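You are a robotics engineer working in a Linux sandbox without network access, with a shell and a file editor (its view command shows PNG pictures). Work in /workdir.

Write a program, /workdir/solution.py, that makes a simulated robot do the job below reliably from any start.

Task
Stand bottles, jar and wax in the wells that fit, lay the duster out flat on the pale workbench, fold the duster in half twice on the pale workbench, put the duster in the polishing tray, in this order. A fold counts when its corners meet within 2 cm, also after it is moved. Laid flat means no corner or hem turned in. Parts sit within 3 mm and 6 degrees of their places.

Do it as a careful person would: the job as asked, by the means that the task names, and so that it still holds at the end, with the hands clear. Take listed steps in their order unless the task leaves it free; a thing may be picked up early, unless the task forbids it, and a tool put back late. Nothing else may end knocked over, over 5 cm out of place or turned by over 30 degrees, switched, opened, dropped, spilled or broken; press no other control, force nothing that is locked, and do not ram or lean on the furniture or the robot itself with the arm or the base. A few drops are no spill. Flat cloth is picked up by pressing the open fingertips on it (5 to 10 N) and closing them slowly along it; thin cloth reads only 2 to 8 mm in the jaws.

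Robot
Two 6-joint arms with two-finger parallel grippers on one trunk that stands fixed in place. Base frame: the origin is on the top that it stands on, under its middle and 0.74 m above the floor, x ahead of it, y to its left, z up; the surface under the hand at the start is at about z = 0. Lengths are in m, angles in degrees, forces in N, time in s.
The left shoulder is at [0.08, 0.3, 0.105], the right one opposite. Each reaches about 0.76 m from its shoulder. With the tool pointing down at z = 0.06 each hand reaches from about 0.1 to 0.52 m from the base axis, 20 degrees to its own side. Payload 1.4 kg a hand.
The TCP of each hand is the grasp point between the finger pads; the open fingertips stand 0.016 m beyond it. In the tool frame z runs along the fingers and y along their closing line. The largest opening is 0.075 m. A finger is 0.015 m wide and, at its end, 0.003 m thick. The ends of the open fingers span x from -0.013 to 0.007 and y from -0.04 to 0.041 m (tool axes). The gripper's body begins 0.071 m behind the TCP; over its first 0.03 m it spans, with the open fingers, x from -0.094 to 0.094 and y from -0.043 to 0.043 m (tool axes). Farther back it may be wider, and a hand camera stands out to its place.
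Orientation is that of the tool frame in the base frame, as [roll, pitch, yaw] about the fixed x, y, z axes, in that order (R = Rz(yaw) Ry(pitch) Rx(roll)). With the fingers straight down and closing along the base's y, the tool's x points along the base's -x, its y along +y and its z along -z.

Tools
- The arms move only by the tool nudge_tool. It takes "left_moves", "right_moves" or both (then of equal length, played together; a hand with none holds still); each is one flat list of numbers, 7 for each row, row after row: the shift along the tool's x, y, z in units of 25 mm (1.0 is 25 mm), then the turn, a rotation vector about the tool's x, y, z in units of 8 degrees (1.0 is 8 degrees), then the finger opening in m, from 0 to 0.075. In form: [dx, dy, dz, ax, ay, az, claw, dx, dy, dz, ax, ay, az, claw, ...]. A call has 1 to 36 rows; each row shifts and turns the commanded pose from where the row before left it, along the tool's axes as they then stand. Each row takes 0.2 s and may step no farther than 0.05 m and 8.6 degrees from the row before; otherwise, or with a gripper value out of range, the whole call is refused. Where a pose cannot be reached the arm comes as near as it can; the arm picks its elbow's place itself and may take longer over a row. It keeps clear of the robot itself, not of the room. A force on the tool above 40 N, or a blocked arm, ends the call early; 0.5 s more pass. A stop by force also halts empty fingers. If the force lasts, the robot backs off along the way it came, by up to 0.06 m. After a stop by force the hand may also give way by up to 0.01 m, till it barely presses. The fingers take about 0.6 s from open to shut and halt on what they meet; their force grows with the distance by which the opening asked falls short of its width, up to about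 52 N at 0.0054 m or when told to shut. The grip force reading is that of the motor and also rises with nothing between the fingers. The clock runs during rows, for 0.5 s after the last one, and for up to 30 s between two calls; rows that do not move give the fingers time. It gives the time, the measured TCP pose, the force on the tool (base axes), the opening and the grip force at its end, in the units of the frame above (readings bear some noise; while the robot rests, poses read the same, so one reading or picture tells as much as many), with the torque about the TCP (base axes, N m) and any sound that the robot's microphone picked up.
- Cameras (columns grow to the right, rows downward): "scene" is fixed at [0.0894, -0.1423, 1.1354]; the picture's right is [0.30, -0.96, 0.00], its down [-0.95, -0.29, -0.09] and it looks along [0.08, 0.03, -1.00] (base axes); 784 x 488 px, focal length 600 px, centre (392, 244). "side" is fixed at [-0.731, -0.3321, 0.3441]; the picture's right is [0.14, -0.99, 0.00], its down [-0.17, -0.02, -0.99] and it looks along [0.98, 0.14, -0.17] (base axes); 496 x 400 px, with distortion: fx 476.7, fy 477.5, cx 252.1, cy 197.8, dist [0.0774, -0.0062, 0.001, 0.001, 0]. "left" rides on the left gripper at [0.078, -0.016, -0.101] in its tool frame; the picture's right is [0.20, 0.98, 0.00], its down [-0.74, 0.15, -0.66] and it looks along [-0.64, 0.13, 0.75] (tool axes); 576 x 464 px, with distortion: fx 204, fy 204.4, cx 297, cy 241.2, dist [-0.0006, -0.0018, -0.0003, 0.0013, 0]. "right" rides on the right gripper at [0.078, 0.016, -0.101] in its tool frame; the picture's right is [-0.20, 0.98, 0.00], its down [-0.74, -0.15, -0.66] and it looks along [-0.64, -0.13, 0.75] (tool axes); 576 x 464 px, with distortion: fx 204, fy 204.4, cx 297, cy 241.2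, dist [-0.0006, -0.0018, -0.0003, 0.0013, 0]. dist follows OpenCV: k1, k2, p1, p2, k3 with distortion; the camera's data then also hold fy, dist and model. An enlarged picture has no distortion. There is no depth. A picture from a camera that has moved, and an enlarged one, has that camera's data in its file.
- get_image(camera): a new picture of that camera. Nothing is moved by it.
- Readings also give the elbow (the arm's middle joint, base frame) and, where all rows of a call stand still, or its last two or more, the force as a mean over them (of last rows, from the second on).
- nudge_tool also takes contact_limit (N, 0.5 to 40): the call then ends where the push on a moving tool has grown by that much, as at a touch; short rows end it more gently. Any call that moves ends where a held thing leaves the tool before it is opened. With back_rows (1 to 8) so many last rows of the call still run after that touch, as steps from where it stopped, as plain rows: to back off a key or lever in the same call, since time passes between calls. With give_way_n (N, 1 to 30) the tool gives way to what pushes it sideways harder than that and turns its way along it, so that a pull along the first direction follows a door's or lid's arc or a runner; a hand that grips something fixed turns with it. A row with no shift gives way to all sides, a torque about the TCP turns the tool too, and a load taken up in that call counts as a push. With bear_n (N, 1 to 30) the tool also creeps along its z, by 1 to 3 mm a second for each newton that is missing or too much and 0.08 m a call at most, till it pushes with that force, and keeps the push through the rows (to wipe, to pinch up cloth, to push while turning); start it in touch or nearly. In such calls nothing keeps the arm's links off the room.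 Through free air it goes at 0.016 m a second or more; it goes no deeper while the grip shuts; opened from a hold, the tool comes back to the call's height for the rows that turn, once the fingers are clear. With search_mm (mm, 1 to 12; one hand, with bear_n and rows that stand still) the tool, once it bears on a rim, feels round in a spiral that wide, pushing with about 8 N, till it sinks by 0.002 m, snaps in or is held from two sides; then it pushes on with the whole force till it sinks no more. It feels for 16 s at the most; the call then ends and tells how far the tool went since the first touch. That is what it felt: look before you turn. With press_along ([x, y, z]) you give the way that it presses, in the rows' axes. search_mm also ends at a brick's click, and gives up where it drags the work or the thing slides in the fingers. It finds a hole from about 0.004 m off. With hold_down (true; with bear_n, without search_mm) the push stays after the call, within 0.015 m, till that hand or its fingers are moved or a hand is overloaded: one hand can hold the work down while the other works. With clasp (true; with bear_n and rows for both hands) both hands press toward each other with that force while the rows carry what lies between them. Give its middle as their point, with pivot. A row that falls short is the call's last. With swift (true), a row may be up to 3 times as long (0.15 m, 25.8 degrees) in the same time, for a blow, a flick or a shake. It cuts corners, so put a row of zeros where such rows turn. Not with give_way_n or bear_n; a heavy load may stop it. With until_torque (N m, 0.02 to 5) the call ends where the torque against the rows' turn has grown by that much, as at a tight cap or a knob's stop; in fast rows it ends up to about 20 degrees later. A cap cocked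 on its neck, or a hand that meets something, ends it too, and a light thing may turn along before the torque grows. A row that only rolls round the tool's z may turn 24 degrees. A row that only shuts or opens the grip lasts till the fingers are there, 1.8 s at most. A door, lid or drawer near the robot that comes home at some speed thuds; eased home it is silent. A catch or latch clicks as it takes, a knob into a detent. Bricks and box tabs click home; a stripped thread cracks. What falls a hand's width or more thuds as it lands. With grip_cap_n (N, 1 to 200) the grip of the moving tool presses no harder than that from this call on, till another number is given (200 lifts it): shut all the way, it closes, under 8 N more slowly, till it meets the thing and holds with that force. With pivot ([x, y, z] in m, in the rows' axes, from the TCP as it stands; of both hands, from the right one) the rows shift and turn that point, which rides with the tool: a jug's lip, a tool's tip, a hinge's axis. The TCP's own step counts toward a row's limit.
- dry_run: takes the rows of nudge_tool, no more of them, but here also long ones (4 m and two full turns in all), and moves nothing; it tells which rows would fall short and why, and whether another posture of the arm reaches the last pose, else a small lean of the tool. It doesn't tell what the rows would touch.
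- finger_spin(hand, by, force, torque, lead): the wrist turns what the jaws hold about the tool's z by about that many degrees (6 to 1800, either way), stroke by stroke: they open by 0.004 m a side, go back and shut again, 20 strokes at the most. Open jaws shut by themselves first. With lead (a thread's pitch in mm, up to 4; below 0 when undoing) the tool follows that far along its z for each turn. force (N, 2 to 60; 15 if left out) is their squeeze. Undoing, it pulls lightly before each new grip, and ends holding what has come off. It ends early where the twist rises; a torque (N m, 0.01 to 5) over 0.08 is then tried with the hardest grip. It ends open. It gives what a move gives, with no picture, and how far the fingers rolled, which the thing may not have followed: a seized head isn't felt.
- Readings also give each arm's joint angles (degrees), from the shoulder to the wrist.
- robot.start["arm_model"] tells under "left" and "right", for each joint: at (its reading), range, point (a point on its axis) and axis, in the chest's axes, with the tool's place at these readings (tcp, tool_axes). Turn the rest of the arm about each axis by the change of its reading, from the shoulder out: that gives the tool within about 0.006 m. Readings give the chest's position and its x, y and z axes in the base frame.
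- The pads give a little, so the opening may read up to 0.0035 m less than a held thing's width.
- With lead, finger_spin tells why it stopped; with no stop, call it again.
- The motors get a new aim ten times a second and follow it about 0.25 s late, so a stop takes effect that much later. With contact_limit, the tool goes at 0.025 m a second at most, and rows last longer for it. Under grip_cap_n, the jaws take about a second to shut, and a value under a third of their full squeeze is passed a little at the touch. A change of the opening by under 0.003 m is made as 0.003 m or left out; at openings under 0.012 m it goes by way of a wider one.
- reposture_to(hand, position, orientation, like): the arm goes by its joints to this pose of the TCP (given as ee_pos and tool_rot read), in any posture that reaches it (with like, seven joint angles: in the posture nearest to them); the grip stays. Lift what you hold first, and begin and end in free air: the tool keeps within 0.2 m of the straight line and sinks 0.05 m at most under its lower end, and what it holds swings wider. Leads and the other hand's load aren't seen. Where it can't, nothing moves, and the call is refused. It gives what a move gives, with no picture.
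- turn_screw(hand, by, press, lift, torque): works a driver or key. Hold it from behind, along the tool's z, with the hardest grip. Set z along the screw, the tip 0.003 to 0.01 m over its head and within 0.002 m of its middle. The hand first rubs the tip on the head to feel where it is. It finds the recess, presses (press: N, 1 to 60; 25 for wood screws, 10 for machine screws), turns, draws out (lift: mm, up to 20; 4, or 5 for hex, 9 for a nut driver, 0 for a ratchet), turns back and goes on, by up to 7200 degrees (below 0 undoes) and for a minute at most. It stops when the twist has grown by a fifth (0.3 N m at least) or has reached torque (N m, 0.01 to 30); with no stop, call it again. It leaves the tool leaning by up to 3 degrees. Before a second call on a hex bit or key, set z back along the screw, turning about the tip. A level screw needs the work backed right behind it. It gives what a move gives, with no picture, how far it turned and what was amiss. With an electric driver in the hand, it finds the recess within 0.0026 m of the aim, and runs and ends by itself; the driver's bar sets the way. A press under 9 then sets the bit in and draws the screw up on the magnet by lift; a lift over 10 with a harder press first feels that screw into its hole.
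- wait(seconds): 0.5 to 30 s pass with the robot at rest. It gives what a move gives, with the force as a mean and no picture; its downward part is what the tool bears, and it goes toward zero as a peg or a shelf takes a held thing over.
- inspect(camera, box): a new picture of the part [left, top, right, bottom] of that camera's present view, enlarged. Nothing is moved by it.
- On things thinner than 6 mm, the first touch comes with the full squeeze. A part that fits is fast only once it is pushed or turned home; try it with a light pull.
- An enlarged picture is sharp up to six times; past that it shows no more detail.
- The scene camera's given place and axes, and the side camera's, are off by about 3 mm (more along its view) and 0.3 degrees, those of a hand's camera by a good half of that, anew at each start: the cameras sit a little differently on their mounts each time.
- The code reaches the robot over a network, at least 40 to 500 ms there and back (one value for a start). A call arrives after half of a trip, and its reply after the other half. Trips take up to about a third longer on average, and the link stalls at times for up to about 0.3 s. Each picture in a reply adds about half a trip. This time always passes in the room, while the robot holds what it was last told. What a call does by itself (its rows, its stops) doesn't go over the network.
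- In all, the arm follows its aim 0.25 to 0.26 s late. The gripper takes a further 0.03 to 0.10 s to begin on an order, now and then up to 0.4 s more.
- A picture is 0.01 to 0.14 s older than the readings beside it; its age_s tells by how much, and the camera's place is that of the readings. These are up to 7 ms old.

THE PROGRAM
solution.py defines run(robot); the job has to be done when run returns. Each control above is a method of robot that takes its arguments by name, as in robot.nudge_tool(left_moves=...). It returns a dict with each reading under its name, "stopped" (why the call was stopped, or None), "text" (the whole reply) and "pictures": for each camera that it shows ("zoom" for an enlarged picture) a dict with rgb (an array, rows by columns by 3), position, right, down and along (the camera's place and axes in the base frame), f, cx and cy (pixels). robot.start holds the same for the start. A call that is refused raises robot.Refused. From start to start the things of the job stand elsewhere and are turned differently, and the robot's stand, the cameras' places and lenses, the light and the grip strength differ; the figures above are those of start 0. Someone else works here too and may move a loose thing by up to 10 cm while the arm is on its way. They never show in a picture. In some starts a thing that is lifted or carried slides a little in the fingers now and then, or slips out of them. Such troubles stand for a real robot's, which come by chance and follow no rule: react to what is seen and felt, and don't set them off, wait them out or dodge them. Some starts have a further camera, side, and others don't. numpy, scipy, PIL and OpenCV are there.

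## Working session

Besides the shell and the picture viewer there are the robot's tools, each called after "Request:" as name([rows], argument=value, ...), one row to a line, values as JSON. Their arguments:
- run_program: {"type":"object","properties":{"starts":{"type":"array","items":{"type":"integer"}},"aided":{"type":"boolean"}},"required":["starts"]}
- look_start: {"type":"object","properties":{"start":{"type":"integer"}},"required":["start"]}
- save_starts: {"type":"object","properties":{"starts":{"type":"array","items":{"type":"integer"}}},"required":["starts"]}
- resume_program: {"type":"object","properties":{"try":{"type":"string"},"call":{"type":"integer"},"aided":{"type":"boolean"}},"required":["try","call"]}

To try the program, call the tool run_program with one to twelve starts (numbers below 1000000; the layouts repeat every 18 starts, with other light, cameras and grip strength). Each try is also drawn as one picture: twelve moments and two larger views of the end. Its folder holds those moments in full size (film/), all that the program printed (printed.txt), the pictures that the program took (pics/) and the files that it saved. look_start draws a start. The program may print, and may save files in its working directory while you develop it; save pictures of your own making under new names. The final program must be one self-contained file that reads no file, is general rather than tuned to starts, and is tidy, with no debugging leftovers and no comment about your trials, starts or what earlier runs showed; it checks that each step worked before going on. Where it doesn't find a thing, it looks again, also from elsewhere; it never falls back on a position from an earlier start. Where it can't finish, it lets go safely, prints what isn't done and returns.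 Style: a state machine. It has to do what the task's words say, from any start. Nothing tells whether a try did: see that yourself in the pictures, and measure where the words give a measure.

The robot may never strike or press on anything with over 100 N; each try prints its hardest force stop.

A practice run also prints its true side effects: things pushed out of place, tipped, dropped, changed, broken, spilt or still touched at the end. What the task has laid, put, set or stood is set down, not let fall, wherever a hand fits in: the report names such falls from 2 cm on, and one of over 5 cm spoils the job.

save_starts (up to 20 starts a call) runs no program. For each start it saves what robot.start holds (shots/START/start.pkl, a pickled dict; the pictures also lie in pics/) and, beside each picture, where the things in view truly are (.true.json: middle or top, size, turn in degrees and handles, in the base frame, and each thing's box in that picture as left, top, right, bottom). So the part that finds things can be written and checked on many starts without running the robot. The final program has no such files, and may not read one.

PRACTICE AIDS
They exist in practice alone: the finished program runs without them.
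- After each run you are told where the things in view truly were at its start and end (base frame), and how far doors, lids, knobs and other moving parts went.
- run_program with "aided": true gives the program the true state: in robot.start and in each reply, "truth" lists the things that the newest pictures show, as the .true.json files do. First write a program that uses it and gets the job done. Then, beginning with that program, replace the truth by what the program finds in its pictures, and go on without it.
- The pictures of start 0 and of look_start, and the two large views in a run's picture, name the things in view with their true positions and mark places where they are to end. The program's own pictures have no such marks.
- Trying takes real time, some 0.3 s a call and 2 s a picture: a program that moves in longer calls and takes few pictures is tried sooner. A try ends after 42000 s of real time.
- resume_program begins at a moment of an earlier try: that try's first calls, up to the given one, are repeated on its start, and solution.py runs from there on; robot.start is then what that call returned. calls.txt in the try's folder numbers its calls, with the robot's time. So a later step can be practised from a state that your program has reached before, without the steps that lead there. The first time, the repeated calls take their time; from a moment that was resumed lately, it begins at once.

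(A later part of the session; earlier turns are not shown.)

```bash
cd /workdir && cat parts/85_fold.py
```

```text
# ------------------------------------------- folding the duster and putting it away

HALF, TWO_LAYERS = SIDE / 2, 0.0015
STRIP_X, STRIP_END, FOLD_EDGE_Y = 0.215, (0.345, 0.08), 0.05
SCOOP_TILT, BITE_TILT, SCOOP_WIDTH, SCOOP_DEPTH, HEM_INSET = 69, 60, 0.04, 0.021, 0.0145
RIDGE_LEAN, RIDGE_PACE, SCOOP_INSET, JAMMED = 44, 0.0033, 0.006, 0.005
FOLD_DEPTH, WIPING, GRAZING, SHRINK, WIPED_ON = 0.028, 0.019, -0.001, 0.007, 0.003
ROLLING, STEADY, DRAWING, FREE, FIXED = (3, 4, 14), (2, 6, 4), (2, 6, 10), (10, 10, 10), (0.01, 0.01, 0.01)


def is_flat(outline, ripples):
    sheet = Sheet(outline)
    return (sheet.shown == 1 and outline.share > 0.955 - 5 * ripples and sheet.side_gap < 0.01 + ripples / 4
            and sheet.fits(SIDE, SIDE, 0.02 + ripples, 0.012, 0.012 + ripples)
            and all(gap < EAR + ripples / 4 for _, gap in sheet.points()))


def is_strip(outline, rumpled=0.0):
    sheet = Sheet(outline)
    return sheet.shown > 0.7 and sheet.fits(SIDE, HALF, 0.014 + rumpled, 0.007 + rumpled / 4, 0.01 + rumpled / 2)


def is_packet(outline):
    size = Sheet(outline).size
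    return outline.share > 0.215 and size.min() > HALF - 0.02 and size.max() < HALF + 0.022


def corners_meet(outline, side, moved=False):
    """Whether the red cross on a packet puts the top layer's corner on the open corner.

    Until the packet has been moved, a step in its outline tells of a shifted layer, and a furrow from the fold's far
    corner of one that was left behind.
    """
    sheet = Sheet(outline)
    k = np.argmax(sheet.corners @ (1, side))
    corner, hems = sheet.corners[k], []
    for u, v in itertools.permutations([unit(sheet.corners[k - j] - corner) for j in (1, 3)]):
        line, clearness = outline.check_line(corner + HALF / 2 * u + 0.028 * v, corner + HALF / 2 * u + 0.11 * v, 0.026)
        if clearness < CLEAR_LINE:
            return False
        hems.append(line - (HALF / 2 - 0.001) * u)
    offset = dist(crossing(*hems), corner)
    if moved:
        return offset < 0.018
    bend = sheet.corners[np.argmax(sheet.corners @ (1, -side))] - sheet.middle
    return offset < 0.016 and sheet.stray < 0.0087 and outline.crease(sheet.middle + 0.7 * bend, sheet.middle + 0.1 * bend) < 0.085


class End:
    """The side of the folded duster that lies toward the tray: its corners, and the ways along it and into the cloth."""

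    def __init__(self, outline, side, corners=None):
        corners = Sheet(outline).corners if corners is None else np.array(corners)
        self.inner, self.outer = sorted(corners[np.argsort(side * corners[:, 1])[:2]], key=lambda corner: corner[0])
        self.outline, self.along = outline, unit(self.outer - self.inner)
        self.yaw = heading(self.along)
        self.inward = side * toward(self.yaw + 90)

    def wall(self):
        """Points of the upright plane through the end, near the outer corner: by their inset, then by their height."""
        feet = self.outer - np.arange(-0.012, 0.1, 0.0005)[:, None] * self.along
        return np.dstack(np.broadcast_arrays(feet[:, :1], feet[:, 1:], np.arange(-0.028, 0.04, 0.0005)))

    def tunnel(self, cam):
        """What a hand picture shows of a tunnel near the outer corner: its mouth, that corner, and the height free for a finger.

        The hem stands as high as it rises above both its flanks, or above the inner one if it has that much shade below it.
        """
        wall = self.wall()
        rgb, heights = sample(cam["rgb"], project(cam, wall)), wall[0, :, 2]
        yellow, light = tints(rgb, 1.0)[2], ndimage.gaussian_filter(rgb.sum(2, dtype=float), 1)
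        wood, weave = np.median(yellow[:10]), np.median(yellow[-80:, -30:])
        cloth = ndimage.binary_opening(yellow - np.minimum.accumulate(yellow, 1) > (weave - wood) / 4, np.ones((3, 1)))
        span = np.flatnonzero((cloth & (yellow > (2 * wood + weave) / 3))[:, heights < 0.036].any(1))
        if len(span) < 100:
            return self.outer, self.outer, 0.0
        hem = heights[cloth[span].argmax(1)]
        shade = 0.0005 * ((light[span] < 0.62 * np.median(light[:, :20])) & (heights < hem[:, None])).sum(1)
        hem, shade = (ndimage.uniform_filter1d(ndimage.median_filter(profile, 7), 11) for profile in (hem, shade))
        outer, inner = hem - np.minimum.accumulate(hem), hem - np.minimum.accumulate(hem[::-1])[::-1]
        clear = np.minimum(inner, np.maximum(outer, shade))
        k = int(np.median(np.flatnonzero(clear >= 0.7 * clear.max())))
        level, places = hem[k] - clear[k], wall[span[[k, 0]], 0, :2]
        places += (level - 0.001) * (places - cam["position"][:2]) / (cam["position"][2] - level)
        return *places, ndimage.minimum_filter1d(clear, 21).max()

    def floor(self, tip):
        """Points of the bench below a raised corner and before it: by their inset, then by their way back."""
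        insets, back = np.meshgrid(np.arange(0, 0.05, 0.0005), np.arange(0.008, 0.06, 0.0005), indexing="ij")
        return vec(tip[:2], 0.002) - insets[..., None] * vec(self.along, 0) - back[..., None] * vec(self.inward, 0)

    def layer_left(self, cam, tip):
        """Whether a hand picture shows cloth on the bench below the raised corner."""
        yellow = tints(sample(cam["rgb"], project(cam, self.floor(tip))), 1.0)[2]
        return (yellow[:32, :20] > np.percentile(yellow[:, -20:], 85) + 0.08).mean() > 0.3


class Wish:
    """Where a hand's fingertips are to be, and the tool axes liked there.

    Give tells how readily the hand turns away from these: about the vertical, the closing line and the tool's x.
    """

    def __init__(self, arm, place, R, width=0.0, give=ROLLING):
        self.arm, self.place, self.R, self.width, self.give = arm, place, R, width, np.array(give, float)

    def pitched(self, angle):
        """The turns that swing the fingertips outward by about that angle."""
        turn = self.R.T @ vec(toward(self.arm.bearing(self.place) - 90), 0) * angle
        return vec(0, turn[1], turn[0]) / self.give * (self.give > 1)

    def pose(self, turns):
        a, b, c = turns * self.give
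        R = rot_z(a) @ self.R @ rot_y(b) @ rot_x(c)
        return self.place - R @ FINGERTIP, R


def grant(room, stations):
    """For each station's wishes, the nearest poses that the arms can take side by side."""
    def lacks(wishes, turns):
        parts, balls = [], []
        for wish, own in zip(wishes, turns.reshape(-1, 3)):
            q = wish.arm.joints_for(*wish.pose(own))
            gap = room.clearance(wish.arm, q, wish.width, touching=True, others=False)
            parts += [6 - np.minimum(q - JOINT_LOW, JOINT_HIGH - q), 7 - 1000 * gap]
            balls.append(wish.arm.spheres(q, wish.width))
        return np.maximum(vec(*parts, 32 - 1000 * ball_gap(*balls) if len(balls) == 2 else 0), 0)

    def best(wishes, firsts):
        fits = [least_squares(lambda x: vec(x - 5, 3 * lacks(wishes, x - 5)), first + 5, max_nfev=60, xtol=1e-4, ftol=1e-3)
                for first in firsts]
        return min(fits, key=lambda fit: fit.cost).x - 5

    course, turns, random = [], None, np.random.default_rng(0)
    for wishes in stations:
        if turns is not None:
            turns = best(wishes, [turns])
        if turns is None or lacks(wishes, turns).max() > 1:
            turns = best(wishes, [vec(*(wish.pitched(angle) for wish in wishes)) + random.normal(0, 1, 3 * len(wishes))
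                                  for angle in range(0, 81, 8)])
        if lacks(wishes, turns).max() > 3:
            raise Setback(f"the hands cannot get to {np.round(wishes[0].place, 2)}")
        course.append([wish.pose(own) for wish, own in zip(wishes, turns.reshape(-1, 3))])
    return course


class Folder:
    """Folds the duster by lifting it along the line of the fold and laying it down, and draws it into the tray."""

    def __init__(self, hands):
        self.hands, self.room, self.rig = hands, hands.room, hands.rig
        self.side = self.room.open_side
        self.near, self.far = self.rig.arms[::self.side]
        self.ridges = itertools.cycle(((0.014, 0.067, 0.053), (0.016, 0.062, 0.051), (0.012, 0.064, 0.052)))

    def fold_sheet(self, outline):
        """The first fold: it leaves a strip that lies across the robot's front with its open edge away.

        Where the bench's edge is within reach, the strip is drawn in over it, so that no corner lands turned under.
        """
        hands, arms, front = self.hands, self.rig.arms, self.room.front
        right, left = Sheet(outline).ends(vec(0, 1))
        along = unit(left - right)
        spots = [outline.check_line(end + 0.015 * way, end + 0.08 * way, 0.014)[0][0] for end, way in ((left, -along), (right, along))]
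        turn, span = heading(spots[0] - spots[1]) - 90, dist(*spots) + 0.004
        pinches = hands.together(*(hands.pinches(arm, spot, turn - 90 * arm.side, PINCH) for arm, spot in zip(arms, spots)))
        if pinches is None:
            raise Setback("the middles of the duster's sides are out of reach")
        hands.take(pinches)
        hands.carry(arms, [bar(np.mean(spots, 0), 0.19, span, (-90, 90), turn)], 0.02)
        if front > EDGE_IN_REACH:
            stations = (0.505, 0.19), (0.515, 0.16), (0.335, 0.07)
        else:
            stations = (front + 0.04, 0.2), (front + 0.045, 0.11), (front - 0.07, 0.06)
        hands.carry(arms, [bar(vec(x, 0.025 * self.side), z, span, (-90, 90))
                           for x, z in (*stations, (STRIP_X + 0.05, 0.025), (STRIP_X, 0.008))])
        hands.let_go(arms, 0.02)

    def come_over(self, pinch):
        """Bring a hand over its spot, from the side if the other already holds the cloth and has to tilt away."""
        arm, other = pinch.arm, self.rig.other(pinch.arm)
        approach, neighbour = [(0, 0.065)], []
        if other.holding:
            place = vec(other.tip()[:2], 0.02)
            aside = grant(self.room, [[Wish(other, place, other.aimed()[1]),
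                                       Wish(arm, vec(pinch.spot, 0.012), pinch.R, pinch.width, FIXED)]])[0][0]
            other.follow([aside], step=0.015)
            other.settle(*aside)
            approach, neighbour = [(0, 0.05), (0.03, 0.07), (0.08, 0.09)], [Wish(other, place, aside[1], give=FIXED)]
        wishes = [Wish(arm, vec(pinch.spot + [0, arm.side * y], z), pinch.R, pinch.width, FREE) for y, z in approach]
        first, *rest = [poses[0] for poses in grant(self.room, [[wish, *neighbour] for wish in wishes])[::-1]]
        self.room.travel(arm, arm.joints_for(*first), pinch.width)
        if rest and arm.follow(rest, step=0.015):
            raise Setback(f"the {arm.name} hand met something on its way")

    def hem_pinch(self, end, place):
        return self.hands.hem_pinch(self.near, place, end.inward, end.yaw, 2)

    def grip_hem(self, pinch):
        arm = pinch.arm
        if arm.follow([pinch.pose(0.02)], step=0.015):
            raise Setback("the fingers met something on their way down")
        arm.settle(*pinch.pose(0.02))
        arm.follow([pinch.pose(0.009)], step=0.008)
        self.hands.gather([pinch])

    def raise_ridge(self, end):
        """Stroke the open edge inward so that both layers stand up in a ridge, and hold that, leaning away from the end."""
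        inset, depth, width = next(self.ridges)
        spot = end.outline.edge_from(end.outer + depth * end.inward, -end.along) - (inset + OPEN / 2) * end.along
        pinches = [Pinch(self.near, spot, end.yaw - 90 * self.side, lean, OPEN, -OPEN / 2 * end.along) for lean in np.linspace(0, RIDGE_LEAN, 9)]
        self.hands.come_down(pinches[:1])
        self.hands.stroke(pinches[:1], closing(OPEN, width, RIDGE_PACE, 2), 8)
        self.pin([(pinch, width) for pinch in pinches])
        return pinches[-1]

    def pin(self, steps):
        """Keep bearing on the cloth while a hand goes through these pinches and openings, and afterwards."""
        (pinches, widths), arm = zip(*steps, *steps[-1:] * 2), steps[0][0].arm
        (p, R), rock = arm.aimed(), 0.004 * np.sin(np.radians([pinch.lean for pinch in pinches]))
        heights = (p + R @ FINGERTIP)[2] + rock - rock[0]
        path = [arm.joints_for(*pinch.pose(z, 1 - width / OPEN)) for pinch, z, width in zip(pinches, heights, widths)]
        arm.play(path, widths, bear_n=6, press_along=downward(pinches), hold_down=True)
        arm.holding = True

    def smooth_ridge(self, pinch):
        self.pin([(pinch, width) for width in np.linspace(pinch.arm.width, OPEN, 8)])

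    def unpin(self, pinch):
        pinch.arm.follow([pinch.pose(z) for z in (0.03, 0.08)], step=0.015)
        pinch.arm.holding = False

    def spatula(self, end, place, depth, z, width=SCOOP_WIDTH, tilt=SCOOP_TILT):
        """The tilted pose whose lower fingertip lies at a height, so deep in the cloth from a place on its end."""
        R = upright(end.yaw) @ rot_x(-tilt * self.side)
        return vec(place + depth * end.inward, z) + np.sign(R[2, 1]) * R[:, 1] * width / 2 - R @ FINGERTIP, R

    def face(self, end, place):
        self.room.travel(self.far, self.far.joints_for(*self.spatula(end, place, -0.035, 0.03, tilt=BITE_TILT)), SCOOP_WIDTH)

    def stoop(self, end, place):
        """Bring the tilted hand's lower fingertip down on the bench, just short of the cloth."""
        low = self.spatula(end, place, -0.014, 0.009)
        self.far.follow([self.spatula(end, place, -0.02, 0.016, tilt=BITE_TILT), low], step=0.012)
        self.far.settle(*low)
        self.far.follow([self.spatula(end, place, -0.012, GRAZING)])

    def find_tunnel(self, end, ridge):
        """The mouth of the tunnel under a ridge and the corner beside it; a low ridge is pinched up higher first."""
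        for steps in ((), (1, 1, 2, 2), (1, 1, 2, 2)):
            if steps:
                self.pin([(ridge, self.near.width - step * RIDGE_PACE) for step in steps])
            mouth, corner, height = end.tunnel(hand_close_up(self.rig, self.far, end.wall().reshape(-1, 3)))
            if height > 0.008:
                break
        if height < 0.005:
            self.smooth_ridge(ridge)
            self.unpin(ridge)
            raise Setback("the corner's two layers did not stand up")
        return mouth, corner

    def scoop(self, end):
        """Slip a finger under a ridge, smooth that again, slide the finger out to the open corner, and take both layers there."""
        arm, ridge = self.far, self.raise_ridge(end)
        self.face(end, end.outer + 0.01 * end.along)
        mouth, corner = self.find_tunnel(end, ridge)
        self.stoop(end, mouth)
        arm.follow([self.spatula(end, mouth, 0.012, GRAZING)], step=0.006)
        self.smooth_ridge(ridge)
        place = corner + ((end.outer - corner) @ end.along - SCOOP_INSET - 0.006) * end.along
        arm.follow([self.spatula(end, place, SCOOP_DEPTH, GRAZING + 0.002)], step=0.004)
        self.mark("in")
        self.bite(end, place, SCOOP_DEPTH)
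        self.unpin(ridge)
        arm.follow([self.spatula(end, place, SCOOP_DEPTH, 0.043, 0, BITE_TILT)], step=0.01, grip_cap_n=200)
        arm.holding = True
        self.mark("shut")
        tip = arm.tip()
        if arm.reading("width") <= TWO_LAYERS or end.layer_left(hand_close_up(self.rig, arm, end.floor(tip).reshape(-1, 3)), tip):
            self.put_back(end, place, SCOOP_DEPTH)
            raise Setback("the fingers did not get both layers")

    def bite(self, end, place, depth):
        """Close the tilted hand on its lower finger."""
        arm, widths = self.far, vec(np.arange(SCOOP_WIDTH - 0.005, 0.0125, -0.005), 0, 0, 0)
        tilts = np.interp(widths, (0.01, SCOOP_WIDTH), (BITE_TILT, SCOOP_TILT))
        arm.play([arm.joints_for(*self.spatula(end, place, depth, 0.006 + 0.17 * (SCOOP_WIDTH - width), width, tilt))
                  for width, tilt in zip(widths, tilts)], widths)
        arm.hold(rows=2, grip_cap_n=40)

    def put_back(self, end, place, depth):
        """Lay down what the tilted hand holds, and draw its finger out."""
        arm = self.far
        arm.follow([self.spatula(end, place, depth, 0.008, 0, BITE_TILT)], step=0.01)
        arm.follow([self.spatula(end, place, depth, 0.005, 0.02, BITE_TILT)] * 3, width=0.02)
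        arm.follow([self.spatula(end, place, *at, 0.02, BITE_TILT) for at in ((-0.02, 0.005), (-0.03, 0.05))], step=0.01)
        arm.holding = False

    def mark(self, tag):
        pass

    def release(self, arms, course):
        """Open the fingers a little while moving on, so that they wipe the held edge flat."""
        paths = lines(arms, course, 0.006, 7.5)
        self.rig.play(arms, paths, np.minimum(0.013 + 0.01 * np.arange(len(paths[0])), WIPING))
        for arm in arms:
            arm.holding = False

    def holding_end(self, grips, stations):
        """The poses of both hands for stations of the held end of the strip.

        A grip is how far from the open corner a hand holds the cloth, along the end and into the strip. A station
        is the place of that corner, the end's heading, the slope down which the cloth runs, the opening, and the hands' rolls.
        """
        def wish(arm, corner, yaw, slope, width, rolls):
            inset, depth = grips[arm]
            run = vec(np.cos(np.radians(slope)) * self.side * toward(yaw + 90), -np.sin(np.radians(slope)))
            return Wish(arm, corner - vec(inset * toward(yaw), 0) + depth * run, upright(yaw) @ rot_x(self.side * rolls[arm is self.far]),
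                        width, STEADY if arm is self.far else ROLLING)

        return grant(self.room, [[wish(arm, *station) for arm in self.rig.arms] for station in stations])

    def closed_corner(self, end):
        """The closed corner of the strip's end as it now lies."""
        low, high, axes = end.inner - [0.1, 0.13], end.inner + [0.08, 0.13], np.array([end.along, end.inward])
        for view in (lambda: hand_picture(self.rig, self.near), lambda: self.rig.close_up("scene", self.rig.scene, patch(low, high))):
            outline = outline_in(self.room, view(), low, high)
            if outline:
                rim, k = outline.rim, np.argmin(outline.rim @ axes.sum(0))
                if outline.in_view[k] and dist(rim[k], end.inner) < 0.055:
                    return (rim[np.linalg.norm(rim - rim[k], axis=1) < 0.01] @ axes.T).min(0) @ axes
        raise Setback("the strip's closed corner is not to be seen")

    def lying_end(self, expected, breadth):
        """The open corner and the heading of the strip's lying end, fitted to the edges that the arms leave in view."""
        cam = self.rig.close_up("scene", self.rig.scene, patch(expected - [0.24, 0.1], expected + [0.07, 0.1]))
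        yellow = yellower_than_wood(cam["rgb"], self.room.arm_mask(cam) == 0)
        kinds = cv2.GaussianBlur(np.dstack([yellow > 0.23, (yellow < 0.17) & (yellow > -0.1)]).astype(np.float32), (0, 0), 1.5)
        insets, runs = np.meshgrid(np.arange(-0.06, 0.25, 0.001), np.arange(-0.11, 0.035, 0.001), indexing="ij")
        count, fits = int(breadth / 0.001), []
        for yaw in np.arange(-16.0, 17):
            places = expected - insets[..., None] * toward(yaw) + self.side * runs[..., None] * toward(yaw + 90)
            cloth, wood = np.moveaxis(sample(kinds, project(cam, np.dstack([places, 0 * runs + 0.003]))), -1, 0)
            outer, inner, end = (np.roll(cloth, 2 * way, axis) * np.roll(wood, -2 * way, axis) for axis, way in ((0, -1), (0, 1), (1, 1)))
            sides, end = (outer[:120] + inner[count:count + 120]).cumsum(1), end.cumsum(0)
            score = (sides[:, 70:] - sides[:, :-70]) + (end[count:count + 120] - end[:120])[:, 70:]
            score -= 300 * abs(runs[:120, 70:])
            i, j = np.unravel_index(score.argmax(), score.shape)
            fits.append((score.max(), places[i, j + 70], yaw))
        score, corner, yaw = max(fits, key=lambda fit: fit[0])
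        return (corner, yaw) if score > 25 else (expected, 0.0)

    def take_end(self, end):
        """Take the strip's end by both corners; gives that end as it then lies, and where on it the hands hold."""
        breadth = min(dist(end.inner, end.outer), HALF)
        self.scoop(end)
        self.come_over(self.hem_pinch(end, end.inner + HEM_INSET * end.along))
        inner, depth = self.closed_corner(end), SCOOP_DEPTH + 0.002
        end = End(end.outline, self.side, [inner, self.far.tip()[:2] + SCOOP_INSET * end.along - depth * end.inward])
        hem = self.hem_pinch(end, inner + HEM_INSET * end.along)
        self.grip_hem(hem)
        if self.near.reading("width") > JAMMED:
            self.hands.undo([hem])
            raise Setback("the hem rolled up in the fingers")
        return end, {self.far: (SCOOP_INSET, depth), self.near: (breadth - HEM_INSET, HEM_DEPTH)}

    def fold_strip(self, outline):
        """The second fold: draw one end of the strip up toward the tray, and lay it back on the other end."""
        hands, arms, side = self.hands, self.rig.arms, self.side
        end, grips = self.take_end(End(outline, side))
        (x, y), top = end.outer, -0.19 * side
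        lift = self.holding_end(grips, [(vec(x, y + (top - y) * share, z), end.yaw * (1 - share), slope, 0, rolls) for share, z, slope, rolls in (
            (0.02, 0.04, 15, (0, -55)), (0.2, 0.08, 30, (10, -45)), (0.5, 0.13, 40, (20, -35)), (0.8, 0.165, 50, (30, -20)), (1, 0.18, 55, (40, -10)))])
        hands.run(arms, lines(arms, lift + lift[-1:] * 2, 0.015, 7.5))
        self.mark("raised")
        corner, yaw = self.lying_end(vec(x, top + 0.26 * side), Sheet(outline).lengths.min())
        ahead = side * toward(yaw + 90)
        corner = corner + SHRINK * toward(yaw) - WIPED_ON * ahead
        lay = [(0.004 - z, z, 90, 0) for z in (0.176, 0.135, 0.095, 0.058)] + [(-0.008, 0.027, 150, 0), (0, 0.012, 180, 0)]
        leave = [(run, z, 180, WIPING) for run, z in ((0.011, 0.012), (0.045, 0.01), (0.06, 0.055))]
        course = self.holding_end(grips, [(vec(corner + run * ahead, z), yaw, slope, width, (45, 0)) for run, z, slope, width in lay + leave])
        hands.run(arms, lines(arms, course[:-3], 0.011, 7.5))
        self.release(arms, course[-3:])

    def align(self, outline, anchor, goal, yaw, lead, tolerance):
        """Slide the folded duster under one hand until it lies square with a point of it at a goal; tells whether it had to.

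        The hand presses up to a lead ahead of the middle, so that it draws the cloth more than it pushes it, and it
        goes a little too far, as the cloth lags.
        """
        skew = End(outline, self.side).yaw
        if (abs(vec(abs(goal - anchor).max(), skew)) < tolerance).all():
            return False
        spot = outline.middle + [0, np.clip(0.4 * (goal - anchor)[1], -lead, lead)]
        way = 1.1 * (goal + rot_z(-skew)[:2, :2] @ (spot - anchor) - spot)
        pinch = next(self.hands.pinches(self.near, spot, yaw + skew, OPEN, way, -skew - np.clip(skew / 2, -4, 4)), None)
        if pinch is None:
            raise Setback("the folded duster is out of reach")
        self.hands.push([pinch], 8)
        return True

    def press_fold(self, outline):
        """Flatten the packet's bulging fold, which lets its top half reach farther."""
        fold = End(outline, self.side)
        spot = fold.outer - (0.018 + OPEN / 2) * fold.along + 0.017 * fold.inward
        pinch = next(self.hands.pinches(self.near, spot, fold.yaw - 90 * self.side, OPEN), None)
        if pinch:
            self.hands.push([pinch], 12)

    def align_strip(self, outline):
        """Bring the strip's end to where both hands can get at it."""
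        goal = vec(STRIP_END) * [1, self.side]
        return self.align(outline, End(outline, self.side).outer, goal, -90 * self.side, 0.07, (0.025, 10))

    def align_packet(self, outline):
        """Bring the packet's fold beside the tray's free floor."""
        goal = vec(self.room.tray.to_base(vec(FREE_FLOOR, 0))[0], FOLD_EDGE_Y * self.side)
        return self.align(outline, Sheet(outline).ends(vec(0, self.side))[0], goal, 0, 0.0, (0.018, 7))

    def take_fold(self, fold, middle):
        """Stand the packet's fold up by its closed corner, let it fall on the other hand's finger, and take it by its faces."""
        near, far = self.near, self.far
        hem = self.hem_pinch(fold, fold.outline.edge_from(fold.inner + 0.018 * fold.along, fold.inward))
        up, *leave = grant(self.room, [[Wish(near, vec(hem.end - back * fold.along - out * fold.inward, z), attitude(fold.yaw, 21), WIPING, STEADY)]
                                       for back, out, z in ((0, 0, 0.027), (0.03, 0.02, 0.027), (0.06, 0.01, 0.06), (0.05, -0.04, 0.1))])
        self.come_over(hem)
        self.grip_hem(hem)
        self.hands.run([near], lines([near], [up], 0.01, 7.5))
        self.face(fold, middle)
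        self.stoop(fold, middle)
        far.follow([self.spatula(fold, middle, FOLD_DEPTH, GRAZING + 0.002)], step=0.008)
        self.mark("in")
        self.release([near], leave)
        self.bite(fold, middle, FOLD_DEPTH)
        far.hold(grip_cap_n=200)
        far.holding = True
        self.mark("shut")
        if far.reading("width") <= TWO_LAYERS:
            self.put_back(fold, middle, FOLD_DEPTH)
            raise Setback("the fingers did not get the fold")

    def draw_into_tray(self, outline):
        """Take the packet by its fold, draw it over the rim, and lay it on the tray's floor."""
        arm, side, fold = self.far, self.side, End(outline, self.side)
        middle = outline.edge_from((fold.inner + fold.outer) / 2 + 0.01 * fold.along, fold.inward)
        x, y = self.room.tray.to_base(vec(FREE_FLOOR, 0))[:2] * [1, side] + [0.01, 0]
        draw = [(0.2, 0.065, -45), (0.12, 0.075, -38), (0.03, 0.07, -22), (-0.022, 0.05, -10), (-0.045, 0.03, -5), (-0.052, 0.02, -5)]
        leave = [(-0.06, 0.045, -5), (-0.062, 0.09, -5)]
        first = Wish(arm, vec(middle + 0.02 * fold.inward, 0.045), upright(fold.yaw) @ rot_x(-55 * side), 0, DRAWING)
        course = grant(self.room, [[first]] + [[Wish(arm, vec(x, (y + run) * side, z), upright(0) @ rot_x(roll * side), 0.035, DRAWING)]
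                                               for run, z, roll in draw + leave])
        self.take_fold(fold, middle)
        self.hands.run([arm], lines([arm], course[:-2], 0.015, 7.5))
        self.mark("drawn")
        arm.hold(0.035, 3)
        arm.holding = False
        self.rig.follow([arm], course[-2:], step=0.015)
```

```bash
cd /workdir && cat parts/60_cloth.py parts/70_hands.py
```

```text
# ------------------------------------------------------------ seeing the duster

SIDE, CLEAR_LINE = 0.356, 0.035


class Tip:
    """A pointed place of the duster's outline, with the directions of its two flanks."""

    def __init__(self, index, place, rays):
        self.index, self.place, self.rays = index, place, rays
        self.inward = heading(rays[0] + rays[1])
        self.angle = abs(wrap(heading(rays[0]) - heading(rays[1])))


class Stretch:
    """A fairly straight part of the outline between two tips; a hem lies along the weave, a check away from a red line."""

    def __init__(self, ends, outward, bulge, along_weave, lined):
        self.ends, self.outward, self.bulge, self.along_weave = ends, outward, bulge, along_weave
        self.length = dist(ends[0].place, ends[1].place)
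        self.middle = (ends[0].place + ends[1].place) / 2
        whole = lined * np.interp(self.length, (0.31, 0.335), (0.3, 2))
        self.merit = (min(self.length, 0.34) / 0.1 + 2 * along_weave + whole - bulge / 0.02
                      - sum(abs(tip.angle - 90) for tip in ends) / 60 - max(self.length - 0.37, 0) / 0.03)


class Outline:
    """The duster as one picture shows it, laid out on the bench."""

    def __init__(self, cam, grid, searched, blocked, level=0.003):
        self.grid, places = grid, grid.places()
        self.rgb, seen = grid.picture(cam, level)
        self.seen = seen & (sample(blocked, project(cam, np.dstack([places, 0 * seen]))) == 0)
        cloth = (yellower_than_wood(self.rgb, self.seen) > 0.23) & seen & searched
        labels, _ = ndimage.label(ndimage.binary_opening(cloth, iterations=2))
        self.mask = ndimage.binary_fill_holes(labels == 1 + np.argmax(np.bincount(labels.ravel(), minlength=2)[1:]))
        self.share = self.mask.sum() * grid.cell ** 2 / SIDE ** 2
        if self.share < 0.015:
            raise Setback("the duster is not to be seen")
        contour = max(cv2.findContours(self.mask.astype(np.uint8), cv2.RETR_EXTERNAL, cv2.CHAIN_APPROX_NONE)[0], key=len)
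        self.rim = grid.place(contour[:, 0, ::-1])
        self.cells = places[self.mask]
        self.middle = self.cells.mean(0)
        self.depth = ndimage.distance_transform_edt(self.mask) * grid.cell
        self.clear = ndimage.binary_erosion(self.seen, iterations=int(0.008 / grid.cell))
        self.in_view = grid.read(self.clear, self.rim)

    def tips(self):
        """The outline's pointed places that lie in plain view."""
        disc = np.hypot(*(np.indices((41, 41)) - 20)) * self.grid.cell < 0.025
        angles = 360 * self.grid.read(cv2.filter2D(self.mask.astype(np.float32), -1, disc / disc.sum()), self.rim) - 8
        tips = []
        for k in np.flatnonzero((angles == ndimage.minimum_filter1d(angles, 31, mode="wrap")) & (angles < 145) & self.in_view):
            flanks = [self.rim[(k + way * np.arange(5, 28)) % len(self.rim)] for way in (1, -1)]
            middles = [flank.mean(0) for flank in flanks]
            rays = [np.linalg.svd(flank - middle)[2][0] for flank, middle in zip(flanks, middles)]
            rays = [ray * np.sign(ray @ (middle - self.rim[k])) for ray, middle in zip(rays, middles)]
            apex = middles[0] + rays[0] * np.linalg.lstsq(np.transpose(rays), middles[1] - middles[0], rcond=None)[0][0]
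            if all(dist(self.rim[k], tip.place) > 0.015 for tip in tips):
                tips.append(Tip(k, apex if dist(apex, self.rim[k]) < 0.007 else self.rim[k], rays))
        return tips

    def weave(self):
        """For each cell, the strength of the red check line through it times e to the 4i(its heading)."""
        red = tints(self.rgb, 1.2)[1]
        xx, xy, yy = (cv2.Sobel(red, cv2.CV_32F, 2 - k, k, ksize=5) for k in (2, 1, 0))
        bend = (xx - yy + 2j * xy)[self.mask]
        strength = np.minimum(abs(bend), np.maximum(-(xx + yy)[self.mask], 0)) * (self.depth[self.mask] > 0.006)
        return np.maximum(strength - 2 * np.median(abs(bend)), 0) * np.exp(2j * np.angle(bend))

    def stretches(self):
        weave, found = self.weave(), []
        for a, b in itertools.permutations(self.tips(), 2):
            along, length = unit(b.place - a.place), dist(a.place, b.place)
            across = np.array([-along[1], along[0]])
            bulge = abs((np.roll(self.rim, -a.index, 0)[:(b.index - a.index) % len(self.rim) + 1] - a.place) @ across).max()
            if length > 0.11 and bulge < 0.06:
                run, depth = ((self.cells - a.place) @ np.column_stack([along, across])).T
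                lines = weave[(run > 0) & (run < length) & (abs(depth) < 0.06)]
                match = (lines.sum() * np.exp(-4j * np.radians(heading(along)))).real / (abs(lines).sum() + 1e-9)
                outward = across * np.sign((a.place - self.middle) @ across)
                check = [place - SIDE / 4 * outward for place in (a.place + 0.03 * along, b.place - 0.03 * along)]
                found.append(Stretch((a, b), outward, bulge, match, length > 0.2 and self.check_line(*check, 0.015)[1] > CLEAR_LINE))
        return found

    def check_line(self, a, b, reach):
        """Points on the straight red line that runs within reach of the way from a to b, and how clearly it shows."""
        offsets, shares = np.outer(np.arange(-reach, reach, 0.001), toward(heading(b - a) + 90)), np.linspace(0, 1, 30)[:, None]
        tried = ((a + offsets)[:, None, None] * (1 - shares) + (b + offsets)[:, None] * shares).reshape(-1, 30, 2)
        redness = np.sort(sample(tints(self.rgb, 0.8)[1], self.grid.index(tried)[..., ::-1] + 0.5))[:, :22].mean(1)
        return tried[redness.argmax()], redness.max() - np.median(redness)

    def crease(self, a, b):
        """How dark the furrow is that runs near the way from a to b."""
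        light = sum(tints(self.rgb, 1.0)[:2])
        band = np.linspace(a, b, 20)[:, None] + np.linspace(-0.025, 0.025, 35)[:, None] * toward(heading(b - a) + 90)
        return np.median(self.grid.read(ndimage.grey_closing(light, 13) - light, band).max(1))

    def edge_from(self, place, inward):
        """Where the cloth begins on a line through a place near its edge."""
        line = place + np.arange(-0.02, 0.03, 0.001)[:, None] * inward
        return line[self.grid.read(self.mask, line).argmax()]

    def spot(self, tip, yaw, width):
        """The place nearest to a tip where both open fingers come down on cloth, or None."""
        near = self.cells[np.linalg.norm(self.cells - tip.place, axis=1) < 0.06]
        soles = np.array([side * width / 2 * toward(yaw + 90) + end * 0.005 * toward(yaw) for side in (-1, 1) for end in (-1, 1)])
        near = near[self.grid.read(self.depth, near[:, None] + soles).min(1) > 0.008]
        return near[np.linalg.norm(near - tip.place, axis=1).argmin()] if len(near) else None


def crossing(*lines):
    """Where two lines cross, each fitted to some points of a rim."""
    sides = []
    for points in lines:
        dx, dy, x, y = cv2.fitLine((1000 * points).astype(np.float32), cv2.DIST_L1, 0, 0.01, 0.01).ravel()
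        sides.append(vec(-dy, dx, (dy * x - dx * y) / 1000))
    x, y, scale = np.cross(*sides)
    return vec(x, y) / (scale or 1e-9)


class Sheet:
    """The four-sided figure that fits an outline best, and how far the outline strays from it."""

    def __init__(self, outline):
        self.rim = rim = outline.rim[outline.in_view] if outline.in_view.any() else outline.rim
        box = cv2.minAreaRect(rim.astype(np.float32))
        self.size, corners = np.array(box[1]), cv2.boxPoints(box).astype(float)
        for _ in range(2):
            sides = [self.beside(a, b, 0.08 * dist(a, b), 0.92 * dist(a, b)) for a, b in zip(corners, np.roll(corners, -1, 0))]
            corners = np.array([crossing(sides[k - 1], sides[k]) for k in range(4)])
        self.corners, following = corners, np.roll(corners, -1, 0)
        self.lengths = np.linalg.norm(following - corners, axis=1)
        self.midpoints, self.middle = (corners + following) / 2, corners.mean(0)
        border = corners + (following - corners) * np.linspace(0, 1, 100)[:, None, None]
        gaps = np.linalg.norm(border[:, :, None] - rim, axis=3)
        missing = gaps.min(2) * outline.grid.read(outline.clear, border)
        self.stray, self.side_gap = max(gaps.min((0, 1)).max(), missing.max()), missing[17:83].max()
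        self.shown = outline.in_view.mean()

    def beside(self, a, b, first, last):
        """The rim's points beside a part of the line from a to b."""
        run, off = (self.rim - a) @ unit(b - a), (self.rim - a) @ toward(heading(b - a) + 90)
        near = self.rim[(run > first) & (run < last) & (abs(off) < 0.04)]
        return near if len(near) > 10 else np.array([a, b])

    def points(self):
        """For each corner, the point in which its two flanks would meet, and by how much the cloth falls short of that."""
        points = [crossing(*(self.beside(self.corners[k], self.corners[k - j], 0.032, 0.085) for j in (1, 3))) for k in range(4)]
        return [(point, np.linalg.norm(self.rim - point, axis=1).min()) for point in points]

    def ends(self, way):
        """The midpoints of the two opposite sides that lie hindmost and foremost in a direction."""
        k = np.argmin(self.midpoints @ way)
        return self.midpoints[k], self.midpoints[k - 2]

    def fits(self, long, short, under, over, stray):
        """Whether it is a rectangle of these sides, within so much under and over, and the outline keeps to it."""
        excess = np.sort(self.lengths) - [short, short, long, long]
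        return bool(excess.min() > -under and excess.max() < over and self.stray < stray)


def outline_in(room, cam, low, high, cell=0.0015, level=0.003):
    """The outline of the duster within a rectangle of the bench, or None."""
    grid = Grid(low, high, cell)
    cells = np.dstack([grid.places(), np.full(grid.shape, level)]).reshape(-1, 3)
    behind = [hidden_by(cells, cam["position"], t.foot, t.radius + 0.007, t.height + 0.004) for t in room.tray.containers]
    searched = ((cells[:, 0] < room.front + 0.04) & ~np.any(behind, 0)).reshape(grid.shape)
    blocked = room.arm_mask(cam) if cam["position"][2] > OVERHEAD else finger_mask(cam["rgb"])
    try:
        return Outline(cam, grid, searched, blocked, level)
    except Setback:
        return None


def search_duster(room):
    """The duster's rough outline, sought over all the bench: from above, past the arms, then with the hand cameras."""
    rig, bench = room.rig, ((-0.1, -0.9), (0.75, 0.9), 0.004, 0.015)

    def views():
        yield rig.picture("scene")
        room.clear_view(np.vstack([patch((0.1, y - 0.15), (0.45, y + 0.15)) for y in (-0.55, 0.55)]))
        yield rig.picture("scene")
        for y, arm in itertools.product((0.55, 0.1), rig.arms):
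            yield look_at(room, arm, patch((0.1, arm.side * y - 0.15), (0.45, arm.side * y + 0.15)))

    for cam in views():
        outline = outline_in(room, cam, *bench)
        if outline:
            return outline
    raise Setback("the duster is not to be seen")


def see_duster(room, low, high, level=0.003, enough=1.0):
    """The duster's outline, or enough of it, from an enlarged picture of where it should lie, or else of where it is found."""
    rig, low, high, points = room.rig, vec(low), vec(high), patch(low, high)
    for _ in range(3):
        room.clear_view(points)
        cam = rig.close_up("scene", rig.scene, patch(low - 0.03, high + 0.03))
        room.survey(cam)
        outline = outline_in(room, cam, low - 0.03, high + 0.03, level=level)
        if outline and outline.in_view.mean() >= enough:
            return outline
        rim = (outline or search_duster(room)).rim
        low, high = rim.min(0) - 0.04, rim.max(0) + 0.04
        points = np.column_stack([rim + 0.15 * (rim - rim.mean(0)), np.zeros(len(rim))])[::len(rim) // 60 + 1]
        if outline and not in_picture(rig.scene, project(rig.scene, points)).all():
            break
    arm = rig.arms[0 if rim[:, 1].mean() > 0 else 1]
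    other = outline_in(room, look_at(room, arm, patch(low, high)), low - 0.03, high + 0.03, level=level)
    if other and (other.in_view.mean() >= enough or not outline):
        return other
    if not outline:
        raise Setback("the duster is not to be seen")
    return outline

# ---------------------------------------------------------- handling the duster

HOVER, ELBOW_EASY, HEM_DEPTH, LAYER, NO_CLOTH = 0.05, 38, 0.032, 0.001, 0.00015


class Pinch:
    """A way to pinch cloth: where the open fingertips come down, and the hand's drift in closing.

    With a step, the finger toward which the hand drifts stands that much higher than the other. With a twist, the
    hand turns about the vertical as it drifts.
    """

    def __init__(self, arm, spot, yaw, lean, width, drift=(0, 0), step=0.0, twist=0.0):
        self.arm, self.spot, self.yaw, self.lean, self.width = arm, spot, yaw, lean, width
        self.R, self.drift, self.step, self.twist = attitude(yaw, lean), vec(drift, 0), step, twist
        self.end = spot + self.drift[:2]

    def pose(self, height=0.0, closed=0.0):
        """The tool's pose with the fingertips at a height and closed by a share of the way."""
        roll = np.degrees(self.step / max(self.width * (1 - closed), 0.02))
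        R = rot_z(closed * self.twist) @ rot(roll * np.cross(unit(self.drift), UP)) @ self.R
        return vec(self.spot, height) + closed * self.drift - R @ FINGERTIP, R

    def postures(self):
        """Joint angles and openings: hovering, set down, and shut."""
        return [(self.arm.joints_for(*self.pose(z, closed)), self.width * (1 - closed)) for z, closed in ((HOVER, 0), (0, 0), (0, 1))]

    def balls(self):
        return [self.arm.spheres(q, width) for q, width in self.postures]


def closing(width, end=0.0, pace=0.004, dwell=1):
    """Openings, row by row, for pressing, then closing slowly; the last bit is one step, as the gripper needs."""
    return [width] * 10 + list(np.arange(width, max(end, 0.013) - 0.0005, -pace).repeat(dwell)) + [end] * (1 if end else 4)


def downward(pinches):
    """The way down in the axes of the hands that make these pinches."""
    return unit(sum(pinch.R.T @ -UP for pinch in pinches)).tolist()


class Hands:
    """Pinching, carrying and laying cloth with one arm or both."""

    def __init__(self, room):
        self.room, self.rig = room, room.rig

    def holders(self):
        return [arm for arm in self.rig.arms if arm.holding]

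    def pinches(self, arm, spot, yaw, width, drift=(0, 0), twist=0.0):
        """The pinches on a spot that an arm can make, by their lean about the closing line, upright first."""
        leans = sorted(range(-45, 46, 5), key=abs)
        return filter(self.can_make, (Pinch(arm, spot, yaw, lean, width, drift, twist=twist) for lean in leans))

    def can_make(self, pinch):
        room, soles = self.room, pinch.spot + np.outer([-0.5, 0, 0.5], pinch.width * toward(pinch.yaw + 90))
        return (not room.tray.in_the_way(soles) and all(slack(q) > 3 for q, _ in pinch.postures)
                and all(room.clearance(pinch.arm, q, w, touching=True, others=False) > 0.004 for q, w in pinch.postures))

    @staticmethod
    def hem_pinch(arm, edge, inward, yaw, layers):
        """The upright pinch that has one finger on the bench and one on the cloth, and stands the edge up between them."""
        width = HEM_DEPTH + 0.009
        spot = edge + (HEM_DEPTH - width / 2) * inward
        for lean in sorted(range(-12, 13, 3), key=abs):
            pinch = Pinch(arm, spot, yaw, lean, width, inward * width / 2, layers * LAYER)
            if slack(arm.joints_for(*pinch.pose(0.022))) > 3:
                return pinch
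        raise Setback(f"the {arm.name} hand cannot stand upright on the duster")

    @staticmethod
    def apart(both):
        return all(ball_gap(a, b) > 0.028 for a, b in itertools.product(*(pinch.balls for pinch in both)))

    def together(self, left, right):
        """Of the pinches open to the two hands, the most upright two that keep the arms apart, or None."""
        return next(filter(self.apart, sorted(itertools.product(left, right), key=lambda both: sum(p.lean ** 2 for p in both))), None)

    def come_down(self, pinches):
        """Bring the open fingertips to just above the cloth."""
        rig, arms = self.rig, [pinch.arm for pinch in pinches]
        for pinch in pinches:
            self.room.make_way(pinch.arm, [q for q, _ in pinch.postures])
        for pinch in pinches:
            self.room.travel(pinch.arm, pinch.postures[0][0], pinch.width)
        rig.settle(arms, [pinch.pose(HOVER) for pinch in pinches], 0.004)
        if rig.follow(arms, [[pinch.pose(0.025) for pinch in pinches]], step=0.015):
            raise Setback("the fingers met something on their way down")
        rig.settle(arms, [pinch.pose(0.025) for pinch in pinches])
        rig.follow(arms, [[pinch.pose(0.007) for pinch in pinches]], step=0.008, contact_limit=15)

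    def take(self, pinches):
        """Press the open fingertips on the cloth and close them slowly."""
        self.come_down(pinches)
        self.gather(pinches)

    def gather(self, pinches):
        width, by_hem = pinches[0].width, pinches[0].step
        self.stroke(pinches, closing(width, pace=0.0031, dwell=2) if by_hem else closing(width), 8 if by_hem else 7)
        self.clamp(pinches, 0.014 if by_hem else 0.008)

    def clamp(self, pinches, lift):
        """Squeeze with the full force, lift a little, and check that there is cloth between the fingers."""
        rig, arms = self.rig, [pinch.arm for pinch in pinches]
        rig.hold(arms, rows=2, grip_cap_n=40)
        rig.rise(arms, lift, grip_cap_n=200)
        for arm, pinch in zip(arms, pinches):
            arm.attitude, arm.holding = (pinch.yaw, pinch.lean), arm.reading("width") > NO_CLOTH
        if not all(arm.holding for arm in arms):
            self.undo(pinches)
            rig.rise(arms, 0.04)
            raise Setback("a pinch took no cloth")

    def press(self, pinches, shares, widths, force):
        """Bear on the bench while the hands go through shares of their drift, with these openings."""
        arms = [pinch.arm for pinch in pinches]
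        heights = [(p + R @ FINGERTIP)[2] for p, R in (arm.aimed() for arm in arms)]
        paths = [[pinch.arm.joints_for(*pinch.pose(z, share)) for share in shares] for pinch, z in zip(pinches, heights)]
        return self.rig.play(arms, paths, widths, bear_n=force, press_along=downward(pinches))

    def stroke(self, pinches, widths, force):
        """Bear on the bench while the opening runs through the widths and the hands drift along."""
        widths = np.array(widths)
        for _ in range(4):
            if not self.press(pinches, 1 - widths / pinches[0].width, widths, force):
                break
            widths = widths[abs(widths - np.mean([pinch.arm.reading("width") for pinch in pinches])).argmin():]

    def undo(self, pinches):
        """Undo pinches on the bench: the opening fingers spread the gathered cloth again."""
        width = pinches[0].width
        self.rig.follow([pinch.arm for pinch in pinches], [[pinch.pose(0.006, 1) for pinch in pinches]], step=0.008)
        self.stroke(pinches, [0.0] * 8 + list(np.arange(0.013, width, 0.004)) + [width] * 2, 5)
        for pinch in pinches:
            pinch.arm.holding = False

    def push(self, pinches, force):
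        """Slide lying cloth under the open fingertips, as far as the pinches drift."""
        self.come_down(pinches)
        steps = np.linspace(0, 1, 3 + int(max(np.linalg.norm(pinches[0].drift) / 0.008, abs(pinches[0].twist) / 2)))
        self.press(pinches, vec([0] * 9, steps, 1, 1), None, force)
        self.rig.rise([pinch.arm for pinch in pinches], 0.04)

    def let_go(self, arms, width=0.03):
        self.rig.hold(arms, width, 2)
        for arm in arms:
            arm.holding = False
        self.rig.rise(arms, 0.04)

    def pose(self, arm, tip, roll, lean, liked=0):
        """The pose with the fingertips at a place whose outward pitch is nearest to the liked one."""
        for pitch in sorted(range(-30, 100, 2), key=lambda pitch: abs(pitch - liked)):
            R = rot_z(arm.bearing(tip)) @ rot_y(-pitch) @ attitude(roll, lean)
            q = arm.joints_for(tip - R @ FINGERTIP, R)
            if slack(q) > 4 and q[2] > ELBOW_EASY and self.room.clearance(arm, q, 0.0, touching=True, others=False) > 0.004:
                return tip - R @ FINGERTIP, R
        raise Setback(f"the {arm.name} hand cannot get to {np.round(tip, 2)}")

    def course(self, arms, stations):
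        """The arms' poses, a short way apart, through stations that give (x, y, z, yaw, lean) for each fingertip."""
        stops = np.array([[vec(at[:3], wrap(at[3] - arm.bearing(at)), at[4]) for arm, at in zip(arms, station)]
                          for station in stations])
        poses = []
        for last, move in zip(stops, np.diff(stops, axis=0)):
            count = int(1 + max(np.linalg.norm(move[:, :3], axis=1).max() / 0.05, abs(move[:, 3]).max() / 15))
            for k in range(1, count + 1):
                poses.append(self.poses(arms, last + move * k / count))
        return poses

    def poses(self, arms, stop):
        """Poses for (x, y, z, roll, lean) of each hand; two hands pitch as far as it takes to keep them apart."""
        for pitch in range(0, 61, 6):
            poses = [self.pose(arm, at[:3], np.clip(at[3], -105, 105), at[4], pitch) for arm, at in zip(arms, stop)]
            if len(arms) == 1 or self.gap([arm.joints_for(*pose) for arm, pose in zip(arms, poses)]) > 0.025:
                return poses
        raise Setback("the arms would meet")

    def gap(self, joints, width=0.0):
        return ball_gap(*(arm.spheres(q, width) for arm, q in zip(self.rig.arms, joints)))

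    def carry(self, arms, stations, step=0.03):
        paths = lines(arms, self.course(arms, [[vec(arm.tip(), arm.attitude) for arm in arms], *stations]), step, 6)
        if len(arms) == 1:
            self.room.make_way(arms[0], paths[0][::3])
        self.run(arms, paths)
        for arm, at in zip(arms, stations[-1]):
            arm.attitude = at[3:]

    def run(self, arms, paths, **options):
        stopped = self.rig.play(arms, paths, **options)
        for arm in arms:
            arm.holding = arm.holding and arm.reading("width") > NO_CLOTH
        if stopped or not all(arm.holding for arm in arms):
            raise Setback(stopped or "the duster slipped out of the fingers")

    def shake(self, arms, times):
        """Jerk the hanging cloth up and down so that its tangles drop out."""
        poses = [arm.aimed() for arm in arms]
        drops = (0.06, 0.0) * times + (0.0,) * 4
        self.run(arms, [[arm.joints_for(p - drop * UP, R) for drop in drops] for arm, (p, R) in zip(arms, poses)], swift=True)
```

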